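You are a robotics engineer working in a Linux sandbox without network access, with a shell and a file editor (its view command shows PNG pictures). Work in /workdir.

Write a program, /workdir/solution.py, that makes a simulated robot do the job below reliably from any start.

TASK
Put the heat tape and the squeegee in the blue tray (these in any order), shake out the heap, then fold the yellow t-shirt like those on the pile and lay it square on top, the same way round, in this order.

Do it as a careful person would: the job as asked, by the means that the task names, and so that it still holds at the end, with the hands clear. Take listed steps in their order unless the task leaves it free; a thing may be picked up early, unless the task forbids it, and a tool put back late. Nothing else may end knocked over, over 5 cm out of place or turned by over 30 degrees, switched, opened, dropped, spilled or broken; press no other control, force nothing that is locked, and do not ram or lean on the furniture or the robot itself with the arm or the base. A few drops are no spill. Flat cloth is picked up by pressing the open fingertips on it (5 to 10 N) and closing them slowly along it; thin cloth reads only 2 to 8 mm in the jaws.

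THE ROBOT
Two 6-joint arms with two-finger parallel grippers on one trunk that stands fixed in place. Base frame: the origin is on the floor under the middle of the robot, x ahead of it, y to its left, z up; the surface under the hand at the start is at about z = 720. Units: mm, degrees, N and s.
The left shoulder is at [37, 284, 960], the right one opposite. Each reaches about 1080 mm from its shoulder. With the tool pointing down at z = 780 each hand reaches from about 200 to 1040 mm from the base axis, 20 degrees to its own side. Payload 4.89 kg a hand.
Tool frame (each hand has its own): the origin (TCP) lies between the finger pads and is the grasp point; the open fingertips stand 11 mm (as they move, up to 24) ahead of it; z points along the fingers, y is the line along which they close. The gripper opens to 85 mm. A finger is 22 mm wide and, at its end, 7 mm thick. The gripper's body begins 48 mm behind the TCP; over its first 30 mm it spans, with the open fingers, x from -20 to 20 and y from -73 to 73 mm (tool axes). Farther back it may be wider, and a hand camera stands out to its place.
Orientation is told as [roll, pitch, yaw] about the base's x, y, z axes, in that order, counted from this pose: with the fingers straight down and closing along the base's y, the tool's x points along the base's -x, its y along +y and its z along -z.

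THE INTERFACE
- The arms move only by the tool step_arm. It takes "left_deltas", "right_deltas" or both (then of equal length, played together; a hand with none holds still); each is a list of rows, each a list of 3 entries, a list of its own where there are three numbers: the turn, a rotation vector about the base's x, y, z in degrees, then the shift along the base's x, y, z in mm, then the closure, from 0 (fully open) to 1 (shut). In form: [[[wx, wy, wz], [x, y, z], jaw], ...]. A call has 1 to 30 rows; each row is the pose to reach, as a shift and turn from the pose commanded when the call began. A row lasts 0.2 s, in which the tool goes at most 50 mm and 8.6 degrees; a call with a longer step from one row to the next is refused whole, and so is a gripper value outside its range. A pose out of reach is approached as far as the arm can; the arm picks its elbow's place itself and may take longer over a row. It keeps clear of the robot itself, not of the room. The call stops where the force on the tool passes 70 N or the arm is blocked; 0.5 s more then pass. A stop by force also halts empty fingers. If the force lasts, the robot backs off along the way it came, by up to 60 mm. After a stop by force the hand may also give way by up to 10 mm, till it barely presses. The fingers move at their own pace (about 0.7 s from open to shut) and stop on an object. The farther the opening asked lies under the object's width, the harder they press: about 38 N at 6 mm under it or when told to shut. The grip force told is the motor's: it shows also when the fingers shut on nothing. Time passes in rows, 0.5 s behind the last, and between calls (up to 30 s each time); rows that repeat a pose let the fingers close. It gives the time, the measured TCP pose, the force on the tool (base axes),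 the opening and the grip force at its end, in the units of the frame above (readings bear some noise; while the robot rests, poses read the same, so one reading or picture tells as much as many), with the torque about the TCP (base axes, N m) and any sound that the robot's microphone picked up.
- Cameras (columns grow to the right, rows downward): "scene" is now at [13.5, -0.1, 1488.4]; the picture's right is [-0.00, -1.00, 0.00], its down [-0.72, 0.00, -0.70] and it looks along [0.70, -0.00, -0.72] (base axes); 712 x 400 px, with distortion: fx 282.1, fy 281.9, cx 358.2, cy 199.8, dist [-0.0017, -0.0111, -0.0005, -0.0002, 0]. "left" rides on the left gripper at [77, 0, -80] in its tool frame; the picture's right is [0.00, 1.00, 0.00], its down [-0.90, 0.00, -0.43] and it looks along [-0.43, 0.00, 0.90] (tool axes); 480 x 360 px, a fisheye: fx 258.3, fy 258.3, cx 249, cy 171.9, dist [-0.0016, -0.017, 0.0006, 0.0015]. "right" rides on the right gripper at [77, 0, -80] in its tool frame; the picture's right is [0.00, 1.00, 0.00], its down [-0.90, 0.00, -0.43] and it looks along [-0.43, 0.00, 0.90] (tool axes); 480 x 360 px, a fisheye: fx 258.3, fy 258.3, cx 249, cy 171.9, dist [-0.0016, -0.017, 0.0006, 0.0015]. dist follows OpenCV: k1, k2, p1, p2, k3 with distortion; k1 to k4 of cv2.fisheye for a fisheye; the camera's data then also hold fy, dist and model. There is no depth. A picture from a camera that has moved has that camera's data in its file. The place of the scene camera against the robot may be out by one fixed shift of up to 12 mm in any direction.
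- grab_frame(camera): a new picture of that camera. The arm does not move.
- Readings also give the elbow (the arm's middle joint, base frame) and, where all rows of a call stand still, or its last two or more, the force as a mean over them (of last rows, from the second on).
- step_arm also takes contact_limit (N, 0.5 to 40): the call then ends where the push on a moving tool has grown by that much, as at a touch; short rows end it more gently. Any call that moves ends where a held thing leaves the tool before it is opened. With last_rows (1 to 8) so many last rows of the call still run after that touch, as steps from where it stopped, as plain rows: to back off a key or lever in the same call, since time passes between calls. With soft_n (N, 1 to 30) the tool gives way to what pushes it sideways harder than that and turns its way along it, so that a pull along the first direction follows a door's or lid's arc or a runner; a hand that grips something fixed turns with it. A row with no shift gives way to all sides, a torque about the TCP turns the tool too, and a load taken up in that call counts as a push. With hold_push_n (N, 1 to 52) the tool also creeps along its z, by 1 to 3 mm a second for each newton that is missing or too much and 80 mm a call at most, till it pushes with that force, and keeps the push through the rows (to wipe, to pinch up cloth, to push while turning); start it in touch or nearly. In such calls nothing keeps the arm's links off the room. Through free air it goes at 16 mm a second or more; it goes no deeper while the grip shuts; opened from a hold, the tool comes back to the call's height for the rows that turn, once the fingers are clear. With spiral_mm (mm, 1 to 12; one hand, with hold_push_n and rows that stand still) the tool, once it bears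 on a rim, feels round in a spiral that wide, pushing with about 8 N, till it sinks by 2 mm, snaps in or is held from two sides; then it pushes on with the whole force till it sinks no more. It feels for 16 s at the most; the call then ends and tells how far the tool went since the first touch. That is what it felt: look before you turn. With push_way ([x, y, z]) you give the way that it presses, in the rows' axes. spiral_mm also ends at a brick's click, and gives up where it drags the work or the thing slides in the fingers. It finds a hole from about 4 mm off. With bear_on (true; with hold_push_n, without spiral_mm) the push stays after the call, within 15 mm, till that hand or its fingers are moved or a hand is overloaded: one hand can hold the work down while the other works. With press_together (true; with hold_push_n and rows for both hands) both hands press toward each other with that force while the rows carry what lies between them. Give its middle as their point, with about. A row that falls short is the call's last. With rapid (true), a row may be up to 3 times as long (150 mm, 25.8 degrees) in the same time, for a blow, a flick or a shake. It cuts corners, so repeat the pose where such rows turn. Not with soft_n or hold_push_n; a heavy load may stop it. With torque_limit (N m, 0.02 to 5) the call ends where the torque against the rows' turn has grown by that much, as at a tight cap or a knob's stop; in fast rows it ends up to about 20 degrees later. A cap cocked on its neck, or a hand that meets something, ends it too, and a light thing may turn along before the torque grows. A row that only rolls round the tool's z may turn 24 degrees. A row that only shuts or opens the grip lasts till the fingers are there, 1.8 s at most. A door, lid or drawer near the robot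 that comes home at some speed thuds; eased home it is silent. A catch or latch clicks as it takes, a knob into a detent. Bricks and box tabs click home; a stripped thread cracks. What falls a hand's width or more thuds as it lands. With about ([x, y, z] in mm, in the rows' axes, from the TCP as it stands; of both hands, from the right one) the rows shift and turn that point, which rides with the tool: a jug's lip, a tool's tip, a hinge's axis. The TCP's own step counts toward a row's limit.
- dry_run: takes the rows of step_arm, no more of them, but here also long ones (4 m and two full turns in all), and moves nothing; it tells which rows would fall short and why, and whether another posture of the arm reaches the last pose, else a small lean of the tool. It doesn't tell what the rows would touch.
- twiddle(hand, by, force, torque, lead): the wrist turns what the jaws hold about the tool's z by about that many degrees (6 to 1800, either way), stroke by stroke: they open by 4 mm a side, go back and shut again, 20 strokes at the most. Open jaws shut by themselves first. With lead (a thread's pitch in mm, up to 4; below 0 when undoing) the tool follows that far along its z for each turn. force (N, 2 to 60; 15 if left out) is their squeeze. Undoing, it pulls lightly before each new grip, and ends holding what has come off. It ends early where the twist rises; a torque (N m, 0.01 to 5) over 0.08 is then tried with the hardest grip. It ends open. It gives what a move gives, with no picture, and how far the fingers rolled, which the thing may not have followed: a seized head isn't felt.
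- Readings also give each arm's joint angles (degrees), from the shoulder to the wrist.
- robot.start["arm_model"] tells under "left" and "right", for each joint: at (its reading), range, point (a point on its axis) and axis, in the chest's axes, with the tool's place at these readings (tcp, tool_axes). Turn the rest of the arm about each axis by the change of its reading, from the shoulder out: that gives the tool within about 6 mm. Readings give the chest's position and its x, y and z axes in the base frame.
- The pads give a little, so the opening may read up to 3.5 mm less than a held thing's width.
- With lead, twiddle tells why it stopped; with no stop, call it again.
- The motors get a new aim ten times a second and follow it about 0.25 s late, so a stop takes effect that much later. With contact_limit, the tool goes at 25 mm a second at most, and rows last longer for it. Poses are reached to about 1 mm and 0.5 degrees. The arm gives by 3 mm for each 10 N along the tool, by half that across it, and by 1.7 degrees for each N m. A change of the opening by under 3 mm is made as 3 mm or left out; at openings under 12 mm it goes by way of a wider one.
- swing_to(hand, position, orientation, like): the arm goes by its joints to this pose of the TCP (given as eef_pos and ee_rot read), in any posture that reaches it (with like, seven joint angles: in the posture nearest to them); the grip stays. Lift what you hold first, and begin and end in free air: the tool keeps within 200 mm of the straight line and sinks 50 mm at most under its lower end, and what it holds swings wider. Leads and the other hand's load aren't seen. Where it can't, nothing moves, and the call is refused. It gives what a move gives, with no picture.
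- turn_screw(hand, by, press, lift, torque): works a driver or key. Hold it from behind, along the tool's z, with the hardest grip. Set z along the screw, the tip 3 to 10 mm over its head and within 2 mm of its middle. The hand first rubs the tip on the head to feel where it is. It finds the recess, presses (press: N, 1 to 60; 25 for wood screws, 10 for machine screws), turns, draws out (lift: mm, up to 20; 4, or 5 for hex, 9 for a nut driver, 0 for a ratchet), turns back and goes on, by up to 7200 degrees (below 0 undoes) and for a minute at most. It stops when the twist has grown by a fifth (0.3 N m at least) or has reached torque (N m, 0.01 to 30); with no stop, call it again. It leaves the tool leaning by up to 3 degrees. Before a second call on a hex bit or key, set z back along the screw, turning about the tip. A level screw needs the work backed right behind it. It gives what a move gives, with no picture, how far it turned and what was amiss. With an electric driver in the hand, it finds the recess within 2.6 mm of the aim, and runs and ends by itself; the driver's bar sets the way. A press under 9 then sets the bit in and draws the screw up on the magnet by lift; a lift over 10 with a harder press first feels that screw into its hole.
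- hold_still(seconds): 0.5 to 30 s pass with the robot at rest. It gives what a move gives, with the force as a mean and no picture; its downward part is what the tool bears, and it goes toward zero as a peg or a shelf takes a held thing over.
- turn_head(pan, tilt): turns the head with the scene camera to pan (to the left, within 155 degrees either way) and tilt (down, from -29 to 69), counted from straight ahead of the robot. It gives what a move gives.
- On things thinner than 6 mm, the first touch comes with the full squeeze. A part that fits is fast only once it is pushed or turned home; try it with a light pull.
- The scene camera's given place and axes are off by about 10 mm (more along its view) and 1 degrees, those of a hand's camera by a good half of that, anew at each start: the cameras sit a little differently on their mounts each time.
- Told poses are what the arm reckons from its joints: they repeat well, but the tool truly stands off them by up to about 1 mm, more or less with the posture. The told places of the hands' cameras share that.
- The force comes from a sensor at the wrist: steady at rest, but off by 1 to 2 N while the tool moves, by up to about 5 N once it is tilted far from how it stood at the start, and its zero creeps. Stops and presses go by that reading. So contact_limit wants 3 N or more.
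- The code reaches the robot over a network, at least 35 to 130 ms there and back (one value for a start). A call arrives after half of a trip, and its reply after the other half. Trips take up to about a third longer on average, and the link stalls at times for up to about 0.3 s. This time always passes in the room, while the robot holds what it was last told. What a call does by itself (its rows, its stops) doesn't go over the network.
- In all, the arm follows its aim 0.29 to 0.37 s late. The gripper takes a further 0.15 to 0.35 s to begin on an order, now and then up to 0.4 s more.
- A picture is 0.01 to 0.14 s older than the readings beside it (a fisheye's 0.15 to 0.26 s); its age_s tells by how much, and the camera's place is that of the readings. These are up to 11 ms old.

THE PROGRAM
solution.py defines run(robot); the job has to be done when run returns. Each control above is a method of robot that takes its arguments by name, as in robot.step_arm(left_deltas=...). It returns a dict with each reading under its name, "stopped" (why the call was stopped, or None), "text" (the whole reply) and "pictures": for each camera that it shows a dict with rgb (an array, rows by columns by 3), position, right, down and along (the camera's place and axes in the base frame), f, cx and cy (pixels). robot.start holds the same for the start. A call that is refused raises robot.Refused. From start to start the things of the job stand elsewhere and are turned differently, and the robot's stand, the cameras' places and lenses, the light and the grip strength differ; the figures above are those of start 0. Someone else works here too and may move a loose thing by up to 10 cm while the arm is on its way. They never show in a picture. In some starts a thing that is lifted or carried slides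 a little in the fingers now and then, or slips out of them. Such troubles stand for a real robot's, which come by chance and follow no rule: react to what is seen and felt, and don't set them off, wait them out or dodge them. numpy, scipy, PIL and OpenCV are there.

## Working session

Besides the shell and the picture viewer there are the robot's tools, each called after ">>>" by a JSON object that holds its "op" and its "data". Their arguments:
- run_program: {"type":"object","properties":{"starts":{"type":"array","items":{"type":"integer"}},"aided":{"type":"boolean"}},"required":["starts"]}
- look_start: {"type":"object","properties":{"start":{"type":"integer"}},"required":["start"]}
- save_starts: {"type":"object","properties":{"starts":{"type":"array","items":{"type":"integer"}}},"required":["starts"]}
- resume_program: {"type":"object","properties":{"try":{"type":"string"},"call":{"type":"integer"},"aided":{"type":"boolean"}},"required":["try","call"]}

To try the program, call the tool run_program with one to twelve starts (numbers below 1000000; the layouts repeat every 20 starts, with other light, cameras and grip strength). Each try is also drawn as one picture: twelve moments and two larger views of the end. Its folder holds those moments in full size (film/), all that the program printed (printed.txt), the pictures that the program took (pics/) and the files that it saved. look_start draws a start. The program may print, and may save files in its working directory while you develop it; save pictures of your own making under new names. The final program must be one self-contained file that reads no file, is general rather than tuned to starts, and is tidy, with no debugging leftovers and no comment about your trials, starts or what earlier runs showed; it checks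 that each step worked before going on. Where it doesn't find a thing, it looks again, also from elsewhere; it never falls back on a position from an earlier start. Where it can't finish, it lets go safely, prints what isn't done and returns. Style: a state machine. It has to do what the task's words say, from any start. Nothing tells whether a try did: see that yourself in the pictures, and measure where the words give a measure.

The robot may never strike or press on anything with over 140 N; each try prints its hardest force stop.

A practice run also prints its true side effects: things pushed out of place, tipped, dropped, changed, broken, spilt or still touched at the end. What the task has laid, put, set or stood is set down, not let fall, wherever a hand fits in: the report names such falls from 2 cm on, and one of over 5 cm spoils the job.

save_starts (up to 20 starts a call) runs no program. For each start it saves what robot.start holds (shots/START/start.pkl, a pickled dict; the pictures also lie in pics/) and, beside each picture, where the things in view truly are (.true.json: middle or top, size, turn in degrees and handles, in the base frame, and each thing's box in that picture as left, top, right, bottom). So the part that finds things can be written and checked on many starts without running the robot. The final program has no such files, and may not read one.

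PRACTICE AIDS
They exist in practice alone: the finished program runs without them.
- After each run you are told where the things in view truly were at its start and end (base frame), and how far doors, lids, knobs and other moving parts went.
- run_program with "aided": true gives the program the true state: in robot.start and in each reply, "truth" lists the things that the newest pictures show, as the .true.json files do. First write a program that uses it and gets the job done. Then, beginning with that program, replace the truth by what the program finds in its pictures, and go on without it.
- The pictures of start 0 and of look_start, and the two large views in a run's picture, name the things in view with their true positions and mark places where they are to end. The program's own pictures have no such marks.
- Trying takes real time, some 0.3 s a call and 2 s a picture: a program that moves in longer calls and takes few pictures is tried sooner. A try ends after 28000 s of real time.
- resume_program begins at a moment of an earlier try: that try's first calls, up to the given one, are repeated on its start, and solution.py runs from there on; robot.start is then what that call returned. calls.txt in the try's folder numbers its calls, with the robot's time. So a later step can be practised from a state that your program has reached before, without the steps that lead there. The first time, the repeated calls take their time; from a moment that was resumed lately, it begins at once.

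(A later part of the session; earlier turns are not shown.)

```bash
cd /workdir && cat src/b_eyes.py
```

```text
# ---------------------------------------------------------------- seeing

TABLE_COLOUR = np.array([125.0, 160.0, 140.0])
FINGER_ROW = 200


def project(picture, points):
    x, y, z = np.moveaxis((points - picture["position"]) @ picture["axes"].T, -1, 0)
    k = picture["dist"]
    if picture["model"] == "fisheye":
        radius = np.maximum(np.hypot(x, y), 1e-9)
        angle = np.arctan2(radius, z)
        scale = angle * (1 + k[0] * angle ** 2 + k[1] * angle ** 4 + k[2] * angle ** 6 + k[3] * angle ** 8) / radius
        u, v = x * scale, y * scale
        valid = (angle < 0.95) & (picture["fy"] * v + picture["cy"] < FINGER_ROW)
    else:
        a, b = x / np.maximum(z, 1.0), y / np.maximum(z, 1.0)
        r2 = np.minimum(a * a + b * b, 3.0)
        scale = 1 + k[0] * r2 + k[1] * r2 ** 2 + k[4] * r2 ** 3
        u = a * scale + 2 * k[2] * a * b + k[3] * (r2 + 2 * a * a)
        v = b * scale + k[2] * (r2 + 2 * b * b) + 2 * k[3] * a * b
        valid = r2 < 3.0
    u, v = picture["f"] * u + picture["cx"], picture["fy"] * v + picture["cy"]
    rows, columns = picture["rgb"].shape[:2]
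    return u.astype(np.float32), v.astype(np.float32), valid & (u > 1) & (v > 1) & (u < columns - 2) & (v < rows - 2)


def disc(radius):
    return cv2.getStructuringElement(cv2.MORPH_ELLIPSE, (2 * int(radius) + 1,) * 2)


def grown(mask, cells):
    return (cv2.dilate if cells > 0 else cv2.erode)(mask.astype(np.uint8), disc(abs(cells))) > 0


def blobs(mask, least):
    """The connected parts of at least so many cells, holes filled, largest first."""
    outlines, _ = cv2.findContours(mask.astype(np.uint8), cv2.RETR_EXTERNAL, cv2.CHAIN_APPROX_NONE)
    outlines = sorted((o for o in outlines if cv2.contourArea(o) >= least), key=cv2.contourArea, reverse=True)
    return [cv2.drawContours(np.zeros(mask.shape, np.uint8), [o], 0, 1, -1) > 0 for o in outlines]


class Colours:
    """Sorts white-balanced pixels by the colours of the things in this job."""

    def __init__(self, rgb):
        self.rgb = rgb
        red, green, blue = np.moveaxis(rgb / (rgb.max(-1, keepdims=True) + 1.0), -1, 0)
        lit = rgb.max(-1) > 25
        self.yellowness = (np.minimum(red, green) - blue) * lit * (green > 0.75 * red) * (green < 1.15 * red)
        self.yellow = self.yellowness > 0.35
        self.blue = lit & (blue - red > 0.24) & (blue - green > 0.1)
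        self.table = lit & (green - red > 0.1) & (green - red < 0.36) & (green > blue) & (green - blue < 0.25)


class TopView(Colours):
    """Pictures laid out on a level plane; each cell comes from the picture that sees it most steeply."""

    def __init__(self, pictures, z, centre=(730.0, 0.0), half=(400.0, 620.0), cell=2.0):
        self.cell = cell
        self.xy = np.stack(np.meshgrid(*(c + np.arange(-h, h, cell) for c, h in zip(centre, half)), indexing="ij"), -1)
        points = np.dstack([self.xy, np.full(self.xy.shape[:2], z)])
        rgb, steepest = np.zeros(points.shape, np.float32), np.zeros(points.shape[:2])
        for picture in pictures:
            u, v, valid = project(picture, points)
            steep = valid * (picture["position"][2] - z) / length(points - picture["position"])
            better = steep > steepest
            rgb[better], steepest[better] = cv2.remap(picture["rgb"], u, v, cv2.INTER_LINEAR)[better], steep[better]
        self.seen = steepest > 0
        super().__init__(rgb)

    def stars(self):
        """The middles of the whole blue prints that have yellow all round them."""
        return [self.xy[blob].mean(0) for blob in blobs(self.blue, 900 / self.cell ** 2)
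                if (self.yellowness[grown(blob, 14 / self.cell) & ~grown(blob, 9 / self.cell)] > 0.28).mean() > 0.75]


def nudged(picture, error):
    """The picture with its camera shifted and turned by error, which is given in the camera's own axes."""
    turn = Rotation.from_rotvec(error[3:], degrees=True).as_matrix()
    return {**picture, "position": picture["position"] + error[:3] @ picture["axes"], "axes": turn.T @ picture["axes"]}


class Eyes:
    """Takes white-balanced pictures and corrects the hand cameras for the way they sit on their mounts."""

    def __init__(self, robot):
        self.robot = robot
        self.error = {camera: np.zeros(6) for camera in robot.start["pictures"]}
        self.gain = {camera: self.balance(picture["rgb"]) for camera, picture in robot.start["pictures"].items()}

    @staticmethod
    def balance(rgb):
        pixels = rgb.reshape(-1, 3).astype(float)
        red, green, blue = pixels.T
        table = (green > 80) & (green > 1.08 * red) & (green > blue) & (blue > 0.9 * red)
        return TABLE_COLOUR / np.median(pixels[table], 0) if table.sum() > 2000 else np.ones(3)

    def look(self, camera):
        raw = self.robot.grab_frame(camera=camera)["pictures"][camera]
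        picture = {**raw, "rgb": (raw["rgb"] * self.gain[camera]).astype(np.float32),
                   "position": np.array(raw["position"], float),
                   "axes": np.array([raw["right"], raw["down"], raw["along"]], float)}
        return nudged(picture, self.error[camera])

    def calibrate(self, sightings, guess):
        """Fits the mounts to sightings (hand, picture, point on the ray) of one spot. Returns the spot and the worst miss."""
        def misses(unknown):
            spot, errors = unknown[:3], dict(zip(HANDS, unknown[3:].reshape(2, 6)))
            rows = []
            for hand, picture, point in sightings:
                true = nudged(picture, errors[hand])
                ray = (picture["axes"] @ (point - picture["position"])) @ true["axes"]
                rows.append(np.cross(spot - true["position"], ray / length(ray)))
            return np.concatenate(rows + [0.7 * unknown[3:] / np.tile(np.repeat([4.0, 0.4], 3), 2)])

        result = least_squares(misses, np.r_[guess, np.zeros(12)])
        worst = length(result.fun[:-12].reshape(-1, 3)).max()
        if worst < 3.0:
            self.error.update(zip(HANDS, result.x[3:].reshape(2, 6)))
        return result.x[:3], worst


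Box = namedtuple("Box", "centre facing long wide")


def box_round(points, facing=0.0):
    """The smallest rectangle round the points; its long measure runs along the side nearest to the heading facing."""
    angle = wrap(cv2.minAreaRect(points.astype(np.float32))[2], facing, 90.0)
    axes = np.array([way(angle), way(angle + 90)])
    low, high = (points @ axes.T).min(0), (points @ axes.T).max(0)
    return Box((low + high) / 2 @ axes, angle, *(high - low))


# ---------------------------------------------------------------- the shirt's shape

SHIRT_LENGTH = 442.0
HALF_OUTLINE = np.array([(10, 0), (0, 50), (45, 135), (126, 240), (205, 176), (192, 150), (SHIRT_LENGTH, 147)], float)
OUTLINE = np.vstack([HALF_OUTLINE, HALF_OUTLINE[:0:-1] * [1, -1]])
MIDDLE = np.array([200.0, 0.0])


class Lie(namedtuple("Lie", "x y facing crease depth")):
    """How the shirt lies: the place of its middle, the heading from collar to hem, and one straight fold.

    Points of the shirt are (down from the collar, sideways). Those more than depth from its middle, along the
    heading crease, are folded over or under.
    """

    def beyond(self, points):
        return (points - MIDDLE) @ way(self.crease) - self.depth

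    def place(self, points):
        points = np.asarray(points, float)
        folded = points - MIDDLE - 2 * np.maximum(self.beyond(points), 0)[..., None] * way(self.crease)
        return folded @ np.array([way(self.facing), way(self.facing + 90)]) + (self.x, self.y)

    def parts(self):
        """The outlines of the two sides of the fold, as they lie."""
        over = self.beyond(OUTLINE)
        parts = ([], [])
        for a, b, s, t in zip(OUTLINE, np.roll(OUTLINE, -1, 0), over, np.roll(over, -1)):
            parts[int(s > 0)].append(a)
            if (s > 0) != (t > 0):
                for part in parts:
                    part.append(a + (b - a) * s / (s - t))
        return [self.place(part) for part in parts if len(part) > 2]

    def bare(self, point, margin):
        """Whether this point of the shirt is at least margin away from the fold and from the other side of it."""
        over = float(self.beyond(np.asarray(point, float)))
        twin = point - 2 * over * way(self.crease)
        return abs(over) > margin and cv2.pointPolygonTest(OUTLINE.astype(np.float32), tuple(twin), True) < -margin

    def drawn(self, origin, cell, size):
        image = np.zeros((size, size), np.uint8)
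        for part in self.parts():
            cv2.fillPoly(image, [np.int32((part[:, ::-1] - origin[::-1]) / cell * 16)], 1, shift=4)
        return image


def radii(points):
    """The middle of the points and how far they reach from it, in steps of five degrees."""
    offsets = points - points.mean(0)
    reach = np.zeros(72)
    np.maximum.at(reach, np.floor(np.degrees(np.arctan2(offsets[:, 1], offsets[:, 0])) / 5).astype(int) % 72, length(offsets))
    return points.mean(0), reach


class Matcher:
    """Finds the lie that best explains the shirt's silhouette."""

    CELL, SIZE, NO_FOLD = 4.0, 200, 400.0

    def __init__(self):
        self.lies = [Lie(0, 0, 0, 0, self.NO_FOLD)]
        self.lies += [Lie(0, 0, 0, crease, depth) for crease in range(0, 360, 6)
                      for depth in np.arange(0, ((OUTLINE - MIDDLE) @ way(crease)).max(), 12)]
        origin = np.full(2, -400.0)
        shapes = [radii(np.argwhere(lie.drawn(origin, 5.0, 160)) * 5.0 + origin) for lie in self.lies]
        self.middles, self.reaches = (np.array(column) for column in zip(*shapes))

    def seeds(self, points, flat):
        middle, reach = radii(points)
        reaches = self.reaches[:1] if flat else self.reaches
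        misfit = np.stack([np.abs(reaches - np.roll(reach, -step)).mean(1) for step in range(72)], 1)
        seeds = []
        for index, step in (divmod(rank, 72) for rank in np.argsort(misfit, axis=None)[:600]):
            x, y = middle - self.middles[index] @ np.array([way(5 * step), way(5 * step + 90)])
            lie = self.lies[index]._replace(x=x, y=y, facing=5.0 * step)
            if all(length(lie.place(OUTLINE) - other.place(OUTLINE)).mean() > 40 for other in seeds):
                seeds.append(lie)
            if len(seeds) == (5 if flat else 14):
                break
        return seeds

    def fit(self, points, hidden, flat=False, seeds=None):
        """Returns the misfit, which is under 0.2 where the lie explains the silhouette well, and the lie."""
        origin = points.mean(0) - self.CELL * self.SIZE / 2

        def cells(xy):
            return tuple(np.clip(np.round((xy - origin) / self.CELL).astype(int), 0, self.SIZE - 1).T)

        seen = np.zeros((self.SIZE, self.SIZE), np.uint8)
        seen[cells(points)] = 1
        weight = np.minimum(sum(cv2.distanceTransform(part, cv2.DIST_L2, 3) for part in (seen, 1 - seen)), 5) / seen.sum()
        weight[cells(hidden)] = 0
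        free = 3 if flat else 5
        results = []
        for lie in seeds or self.seeds(points, flat):
            def misfit(values):
                return float(weight[Lie(*values, *lie[free:]).drawn(origin, self.CELL, self.SIZE) != seen].sum())

            values = np.array(lie[:free], float)
            for scale in (1.0, 0.4):
                simplex = np.vstack([values, values + scale * np.diag([12, 12, 5, 5, 14][:free])])
                result = minimize(misfit, values, method="Nelder-Mead",
                                  options={"initial_simplex": simplex, "xatol": 0.7, "fatol": 0.002, "maxfev": 200})
                values = result.x
            results.append((result.fun, Lie(*values, *lie[free:])))
        return min(results, key=lambda result: result[0])
```

```bash
cd /workdir && cat src/c_job.py
```

```text
# ---------------------------------------------------------------- the job

PILE_TOP = 771.0
STAR_VIEWS = (("right", 0, 0, (30, 180, 350)), ("right", 0, 0, (30, -200, 350)), ("right", 160, 0, (30, 0, 130)),
              ("right", 90, 20, (30, 0, 130)), ("right", 90, -25, (30, 0, 130)), ("right", 0, 0, (30, 0, 100)),
              ("left", 0, -30, (30, 100, 380)), ("left", 0, -35, (30, 0, 130)))

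Bite = namedtuple("Bite", "opening depth meet thickness")
Bite.__doc__ = "A pinch across an edge: how far in from it the inner finger stands, and where the fingers meet."
Grip = namedtuple("Grip", "start meet axis yaw opening thickness")
Shirt = namedtuple("Shirt", "points hidden star")


def edge_grip(edge, inward, yaw, bite):
    return Grip(edge + (bite.depth - bite.opening / 2) * way(inward), edge + bite.meet * way(inward), inward,
                wrap(inward - 90, yaw, 180), bite.opening, bite.thickness)


def corner_grip(hand, points, corner):
    inward = heading(points[length(points - corner) < 45].mean(0) - corner)
    spot = corner + 20 * way(inward)
    return Grip(spot, spot, inward + 90, wrap(inward, -90 * SIDE[hand], 180), 45.0, 0.0)


def grip_pose(grip):
    slope = np.degrees(np.arctan2(grip.thickness, grip.opening))
    return Pose.with_tips(at(grip.start, TABLE + grip.thickness / 2), grip.yaw, slope * way(grip.axis), grip.opening)


def edge_near(points, spot, inward):
    """The outermost point of the cloth on the line through spot that runs along the heading inward."""
    along, aside = (points - spot) @ way(inward), (points - spot) @ way(inward + 90)
    near = (np.abs(aside) < 6) & (np.abs(along) < 70)
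    if not near.any():
        raise Setback("the cloth's edge is not where it was expected")
    return spot + along[near].min() * way(inward)


class Job:
    """A state machine: each state does one step, checks it and returns the next state."""

    SHOULDER = np.array([36.0, 115.0])
    SHOULDER_BITE = Bite(45.0, 35.0, 20.0, 3.0)
    FLAP_BITE = Bite(40.0, 30.0, 30.0, 3.0)
    HEM_BITE = Bite(45.0, 38.0, 38.0, 7.0)
    PACKET_BITE = Bite(60.0, 50.0, 50.0, 15.0)
    FOLD_AT = (90.0, 85.0)
    FLAP_LEAN = 35.0
    BY_FOLD = False

    def __init__(self, robot):
        self.arms, self.eyes, self.matcher = Arms(robot), Eyes(robot), Matcher()
        self.star = self.clear = self.left = self.right = self.near = None
        self.shirt = self.lie = self.upper_end = None
        self.sides_to_fold = []

    def work(self):
        state = self.calibrate
        for _ in range(30):
            try:
                state = state()
            except Setback as setback:
                print(f"Setback: {setback}.")
                state = self.recover
            if state is None:
                return

    # ------------------------------------------------------------ looking

    def look_from(self, hand, pose):
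        self.arms.move(Leg({hand: pose}, 400), SETTLE, rapid=True)
        return self.eyes.look(hand)

    def survey(self, y=0.0):
        near, far = Pose(at((535, y), 1095)), Pose(at((730, y), 1050), 0, (10, 0))
        self.arms.move(*self.arms.route({"left": PARK["left"], "right": far}, 400), SETTLE, rapid=True)
        return [self.eyes.look("right"), self.look_from("right", near)]

    @property
    def middle(self):
        return (self.left + self.right) / 2

    def cloth_in(self, pictures):
        view = TopView(pictures, TABLE + 4)
        parts = blobs(grown(grown(((view.yellowness > 0.2) | view.blue) & self.clear, 2), -2), 300)
        if not parts:
            raise Setback("the shirt is not in view")
        return Shirt(view.xy[parts[0]], view.xy[grown(parts[0], 40) & ~(view.seen & self.clear)],
                     (view.blue & parts[0]).sum() * view.cell ** 2)

    def see_shirt(self):
        self.shirt = self.cloth_in(self.survey(self.middle - 30))
        return self.shirt

    def see_pile(self):
        picture = self.look_from("right", Pose(self.star + (52, 0, 340)))
        view = TopView([picture], self.star[2] - 8, self.star[:2], (260, 220), 1.0)
        parts = blobs(grown(grown(view.yellow, -3), 3), 20000)
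        if not parts:
            raise Setback("the pile is not in view")
        return box_round(view.xy[parts[0]])

    # ------------------------------------------------------------ handling cloth

    def check_hold(self, hands):
        for hand in hands:
            if self.arms.opening(hand) < 1.0:
                raise Setback(f"the {hand} hand holds no cloth")

    def pinch(self, grips, leans=None):
        """Presses the open fingertips on the cloth and closes them slowly along it."""
        arms = self.arms
        down = {hand: grip_pose(grip) for hand, grip in grips.items()}
        leans = leans or room_for([down], {hand: grip.axis + 90 for hand, grip in grips.items()})[0]

        def raised(height):
            return {hand: pose.leaned(leans[hand]).shifted((0, 0, height + 11 * np.sin(np.radians(length(leans[hand])))))
                    for hand, pose in down.items()}

        arms.move(*arms.route(raised(75)), Leg(raised(22)), SETTLE)
        rest = {hand: arms.force(hand)[2] for hand in grips}
        arms.move(Leg(raised(6)), Leg(raised(-1), rows=2), Leg({}))
        for _ in range(3):
            excess = {hand: arms.force(hand)[2] - rest[hand] - 7.5 for hand in grips}
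            if max(map(abs, excess.values())) < 3.5:
                break
            arms.move(Leg({hand: arms.pose[hand].shifted((0, 0, np.clip(0.3 * excess[hand], -3, 12))) for hand in grips}), SETTLE)
        shut = {hand: Pose.with_tips(arms.pose[hand].tip + at(grip.meet - grip.start, 0), grip.yaw, arms.pose[hand].lean)
                for hand, grip in grips.items()}
        arms.move(Leg(shut, rows=max(grip.opening for grip in grips.values()) / 7, ramp=True), Leg({}))
        self.check_hold(grips)

    def let_go(self, hands, opening=35.0):
        arms = self.arms
        clear = {hand: pose._replace(lean=np.multiply(pose.lean, 0.7))
                 for hand, pose in arms.shifted(hands, (0, 0, 55), opening, 45).items()}
        arms.move(Leg(arms.shifted(hands, width=opening)), SETTLE, Leg(arms.shifted(hands, (0, 0, 8), opening, 38), 150), Leg(clear))

    def shake(self, hands):
        high, low = self.arms.shifted(hands), self.arms.shifted(hands, (0, 0, -130))
        self.arms.move(*[Leg(low, 700), Leg({}), Leg(high, 700), Leg({})] * 2, rapid=True)
        self.check_hold(hands)

    def take_tail(self, holder, shake):
        """Lets the shirt hang from one hand, trails it over the table and pinches its end with the other."""
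        side, free = SIDE[holder], OTHER[holder]

        def both(holder_y, holder_z, free_y):
            return {holder: Pose.with_tips(at((500, self.middle + side * holder_y), holder_z), -90 * side, (0, -10 * side)),
                    free: Pose(at((500, self.middle + side * free_y), 1000), 90 * side)}

        top, = roomy(both(-180, 1215, -500))
        halfway = self.arms.pose[holder].toward(top[holder], 0.5)
        self.arms.move(Leg({holder: halfway._replace(pos=at(halfway.pos, 1160)), free: top[free]}), Leg(top))
        self.check_hold([holder])
        if shake:
            self.shake([holder])
        self.arms.move(Leg(both(270, 900, -40), 220), SETTLE)
        self.check_hold([holder])
        points = self.cloth_in([self.eyes.look(free)]).points
        self.pinch({free: corner_grip(free, points, points[np.argmin(side * points[:, 1])])})

    def hand_over(self, holder):
        self.arms.move(Leg(bar(at((500, self.middle), 1080), 200)))
        self.check_hold([OTHER[holder]])
        self.arms.move(Leg(self.arms.shifted([holder], width=60.0)), SETTLE)

    def stretch(self, centre, slack, taut):
        """Draws the hands apart until the cloth between them is straight. Returns their distance."""
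        self.arms.move(Leg(bar(centre, slack)), SETTLE)
        self.check_hold(HANDS)
        self.arms.move(Leg(bar(centre, taut), 25), contact_limit=3.5)
        span = self.arms.pose["left"].pos[1] - self.arms.pose["right"].pos[1] - 6
        self.arms.move(Leg(bar(centre, span)))
        return span

    def lay(self, end, span, drop, drag, facing=0.0, surface=TABLE, surplus=90.0, lean=35.0):
        """Lays the cloth that hangs drop below the fingertips, drawing it along the heading drag till they are at end."""
        path = ((drop + surplus, drop + 25), (drop + surplus - 20, drop - 15), (drop + surplus / 3 - 40, drop - 40),
                (60, 45), (0, 18))
        frames = roomy(*(bar(at(end - to_go * way(drag), surface + height), span, facing, -lean * way(drag))
                         for to_go, height in path))
        self.arms.move(Leg(frames[0]), SETTLE, *(Leg(frame, 180) for frame in frames[1:]))
        self.check_hold(HANDS)
        self.let_go(HANDS)

    def turn_over(self, grips, targets, lean, height):
        """Pinches a flap with both hands, carries it over in an arc and sets it down."""
        back = heading(sum(grips[hand].meet - targets[hand] for hand in HANDS))
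        down = {hand: grip_pose(grips[hand]) for hand in HANDS}
        over = {hand: Pose.with_tips(at(targets[hand], TABLE + height), grips[hand].yaw, lean * way(back), 35.0) for hand in HANDS}
        leans, _ = room_for([down, over], {hand: grips[hand].axis + 90 for hand in HANDS})
        self.pinch(grips, leans)
        legs = []
        for part in np.linspace(0, 1, 9)[1:]:
            poses = {}
            for hand in HANDS:
                first, last = self.arms.pose[hand], over[hand].leaned(leans[hand])
                chord = last.tip - first.tip
                tip = first.tip + chord * (1 - np.cos(np.pi * part)) / 2 + (0, 0, 0.4 * length(chord) * np.sin(np.pi * part))
                poses[hand] = Pose.with_tips(tip, first.yaw, first.toward(last, part).lean)
            legs.append(Leg(poses, 170))
        self.arms.move(*legs)
        self.check_hold(HANDS)
        self.let_go(HANDS)

    # ------------------------------------------------------------ states

    def calibrate(self):
        """Finds the print on the pile and views it from several sides to learn how the hand cameras sit."""
        view = TopView(self.survey(), PILE_TOP)
        stars = view.stars()
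        if not stars:
            raise Setback("the pile is not in view")
        guess = at(min(stars, key=lambda star: view.table[length(view.xy - star) < 170].mean()), PILE_TOP)
        sightings = []
        for hand, yaw, lean, offset in STAR_VIEWS:
            pose = Pose(guess, yaw, (0, lean))
            if hand == "left":
                self.arms.move(Leg({"right": Pose(at((450, -560), 1100))}, 400), rapid=True)
            picture = self.look_from(hand, pose.shifted(pose.rot.apply(offset)))
            for star in TopView([picture], PILE_TOP, guess[:2], (100, 100), 0.5).stars()[:1]:
                sightings.append((hand, picture, at(star, PILE_TOP)))
        self.arms.move(Leg({"left": PARK["left"]}, 400), rapid=True)
        self.star, miss = self.eyes.calibrate(sightings, guess)
        if miss >= 3.0 or len(sightings) < 6:
            raise Setback("the views of the pile do not agree")
        return self.map_table

    def map_table(self):
        """Notes the bare table round the heap: the room in which the shirt may be spread."""
        view = TopView(self.survey(), TABLE)
        heaps = [blob for blob in blobs(view.yellow, 2000) if not blob[length(view.xy - self.star[:2]) < 10].any()]
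        heaps = [blob for blob in heaps if view.table[grown(blob, 10) & ~grown(blob, 5)].mean() > 0.5]
        if not heaps:
            raise Setback("the heap is not in view")
        self.clear = grown(grown(view.table | grown(heaps[0], 10), 1), -1)
        y = view.xy[heaps[0]].mean(0)[1]
        self.near = view.xy[self.clear & (np.abs(view.xy[..., 1] - y) < 30), 0].min()
        blocked = view.xy[grown(grown(view.seen & ~self.clear, -2), 2)]
        beside = blocked[(blocked[:, 0] > self.near + 30) & (blocked[:, 0] < self.near + 480), 1]
        self.left, self.right = beside[beside > y].min(initial=y + 280), beside[beside < y].max(initial=y - 280)
        return self.inspect

    def inspect(self):
        """Looks how the shirt lies and picks the step that brings it nearer to lying flat on its face, collar near."""
        points, hidden, star = self.see_shirt()
        box = box_round(points)
        if max(box.long, box.wide) < 320:
            return self.shake_heap
        misfit, self.lie = self.matcher.fit(points, hidden, flat=True)
        if misfit < 0.45:
            self.sides_to_fold = [1, -1]
            ready = star < 500 and abs(wrap(self.lie.facing)) < 12 and abs(self.lie.y - self.middle) < 50
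            return self.fold_side if ready else self.lay_by_shoulders
        misfit, self.lie = self.matcher.fit(points, hidden)
        if misfit > 0.35:
            self.lie = None
        elif all(self.lie.bare(self.SHOULDER * (1, side), 25) for side in (1, -1)):
            return self.lay_by_shoulders
        return self.shake_by_corner

    def shake_heap(self):
        """Pinches the top of the heap and shakes it out, then takes its end twice, hand over hand."""
        spot = self.shirt.points.mean(0)
        self.arms.move(Leg({"right": Pose(at(spot, 860), 45.0, width=45.0)}))
        for height in (58, 40):
            self.arms.move(Leg({"right": Pose(at(spot, TABLE + height), 45.0, width=45.0)}, 150))
            self.arms.move(Leg(self.arms.shifted(["right"], width=0.0)))
            if self.arms.opening("right") > 2.0:
                break
            self.arms.move(Leg(self.arms.shifted(["right"], width=45.0)))
        else:
            self.pinch({"right": Grip(spot, spot, 135.0, 45.0, 45.0, 0.0)})
        self.take_tail("right", shake=True)
        self.hand_over("right")
        return self.lay_by_ends("left")

    def shake_by_corner(self):
        """Takes a corner that sticks out, a sleeve if one can be told, and then the corner opposite."""
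        points = self.shirt.points
        sleeves = [HALF_OUTLINE[3] * (1, side) for side in (1, -1)]
        sleeves = [self.lie.place(tip) for tip in sleeves if self.lie and self.lie.bare(tip, 15)]
        hull = cv2.approxPolyDP(cv2.convexHull(points.astype(np.float32)), 12, True)[:, 0].astype(float)
        ends = hull[list(np.unravel_index(cdist(hull, hull).argmax(), (len(hull),) * 2))]
        depth = np.abs((hull - ends[0]) @ way(heading(ends[1] - ends[0]) + 90))
        if sleeves:
            depth = -cdist(hull, sleeves).min(1)
        elif self.upper_end is not None:
            depth -= 120 * (length(hull - self.upper_end) > length(hull - ends[length(ends - self.upper_end).argmax()]))
        corner = hull[depth.argmax()]
        hand = "left" if corner[1] > self.middle else "right"
        self.pinch({hand: corner_grip(hand, points, corner)})
        return self.lay_by_ends(hand)

    def lay_by_ends(self, holder):
        self.take_tail(holder, shake=False)
        chord = length(self.arms.pose["left"].tip - self.arms.pose["right"].tip)
        span = self.stretch(at((520, self.middle), 1170), chord - 20, 535)
        self.shake(HANDS)
        end = np.array([self.near + 85, self.right + 60 + span / 2])
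        self.upper_end = end + (0, SIDE[holder] * span / 2)
        self.lay(end, span, 300, 180)
        return self.inspect

    def lay_by_shoulders(self):
        """Holds the shirt up by its shoulders and lays it out; if it hangs with its print away, across the table first."""
        spots = [self.SHOULDER * (1, side) for side in (1, -1)]
        inward = heading(self.lie.place(spots[0] + (10, 0)) - self.lie.place(spots[0]))
        edges = [edge_near(self.shirt.points, self.lie.place(spot), inward) for spot in spots]
        facing = wrap(inward, 0, 180)
        if abs(facing) > 70 and self.lie.depth == Matcher.NO_FOLD:
            facing = wrap(inward + 180 * (self.shirt.star > 500))
        edges.sort(key=lambda edge: -edge @ way(facing + 90))
        self.pinch({hand: edge_grip(edge, inward, facing - 90 * SIDE[hand], self.SHOULDER_BITE)
                    for hand, edge in zip(HANDS, edges)})
        span, held = length(edges[0] - edges[1]), self.SHOULDER[0] + self.SHOULDER_BITE.depth
        drop = SHIRT_LENGTH - held
        centre = (edges[0] + edges[1]) / 2
        lifted, = roomy(bar(at(centre + 90 * way(inward), TABLE + 200), span, facing))
        hanging = at((620, self.middle), TABLE + drop + 70)
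        self.arms.move(Leg(lifted), Leg(bar(hanging, span)))
        self.shake(HANDS)
        if self.print_faces_robot(hanging):
            self.lay(np.array([self.near + 45 + held, self.middle]), span, drop, 180)
        else:
            self.lay(np.array([640, self.right + 40 + held]), span, drop, -90, -90, surplus=40, lean=25)
        return self.inspect

    def print_faces_robot(self, hanging):
        picture = self.eyes.look("scene")
        offsets = np.stack(np.meshgrid([0.0], np.arange(-90, 90, 2.0), np.arange(-220, 0, 2.0)), -1)[:, 0]
        u, v, _ = project(picture, hanging + offsets)
        return Colours(cv2.remap(picture["rgb"], u, v, cv2.INTER_LINEAR)).blue.sum() > 100

    def fold_side(self):
        """Folds one side over the back, by the sleeve and the hem corner."""
        side, lie, points = self.sides_to_fold[0], self.lie, self.shirt.points
        inward = lie.facing - 90 * side
        axes = np.array([way(lie.facing), -way(inward)])
        collar = lie.place((0, 0))
        down, out = ((points - collar) @ axes.T).T
        hem = down[(out > 90) & (out < 135)].max()
        own = "left" if side > 0 else "right"
        spots = {own: (hem - 20, 147), OTHER[own]: (down[out > out.max() - 8].mean() + 4, out.max())}
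        grips, targets = {}, {}
        for hand, spot in spots.items():
            edge = edge_near(points, collar + spot @ axes, inward)
            grips[hand] = edge_grip(edge, inward, 0, self.FLAP_BITE)
            flap = (edge - collar) @ axes[1] - np.interp(spot[0], (0, SHIRT_LENGTH), self.FOLD_AT)
            targets[hand] = edge + (2 * flap - self.FLAP_BITE.depth) * way(inward)
        self.turn_over(grips, targets, self.FLAP_LEAN, 17)
        self.sides_to_fold.pop(0)
        points, hidden, _ = self.see_shirt()
        if not self.sides_to_fold:
            return self.fold_half
        _, fitted = self.matcher.fit(points, hidden, seeds=[lie._replace(crease=90 * side, depth=self.FOLD_AT[0])])
        self.lie = fitted._replace(depth=Matcher.NO_FOLD)
        return self.fold_side

    def end_grips(self, box, end, bite, span):
        """Grips on the far (end = 1) or near (end = -1) edge of a folded shape."""
        inward = box.facing + 180 * (end > 0)
        spots = {hand: box.centre + end * box.long / 2 * way(box.facing) + side * span / 2 * way(box.facing + 90)
                 for hand, side in SIDE.items()}
        return {hand: edge_grip(edge_near(self.shirt.points, spot, inward), inward, box.facing - 90 * SIDE[hand], bite)
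                for hand, spot in spots.items()}

    def fold_half(self):
        """Folds the hem over to the collar."""
        box = box_round(self.shirt.points)
        grips = self.end_grips(box, 1, self.HEM_BITE, 130)
        line = box.centre - (box.long / 2 - 8 - self.HEM_BITE.depth) * way(box.facing)
        self.turn_over(grips, {hand: line + side * 65 * way(box.facing + 90) for hand, side in SIDE.items()}, 35, 26)
        self.see_shirt()
        return self.stack

    def stack(self):
        """Lifts the folded shirt by one end and lays it on the pile, which turns its print up."""
        pile, box, bite = self.see_pile(), box_round(self.shirt.points), self.PACKET_BITE
        end = 1 if self.BY_FOLD else -1
        self.pinch(self.end_grips(box, end, bite, 125))
        drop = box.long - bite.depth
        centre = box.centre + end * 20 * way(box.facing)
        self.arms.move(Leg(roomy(bar(at(centre, TABLE + drop), 125, box.facing))[0], 150),
                       Leg(roomy(bar(at(centre, self.star[2] + drop + 40), 125, box.facing))[0], 150))
        self.check_hold(HANDS)
        self.lay(pile.centre - end * (box.long / 2 - bite.depth) * way(pile.facing), 125, drop,
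                 pile.facing + 180 * self.BY_FOLD, pile.facing, self.star[2] + 7, 40, 35 if self.BY_FOLD else 10)
        self.arms.move(Leg({"left": PARK["left"]}))
        self.see_pile()

    def recover(self):
        """Sets down whatever is held, opens the hands and starts again from what can be seen."""
        self.arms.move(Leg(self.arms.shifted(HANDS, width=50.0)), Leg(self.arms.shifted(HANDS, (0, 0, 50), 50.0)))
        return self.calibrate if self.clear is None else self.inspect


def run(robot):
    Job(robot).work()
```

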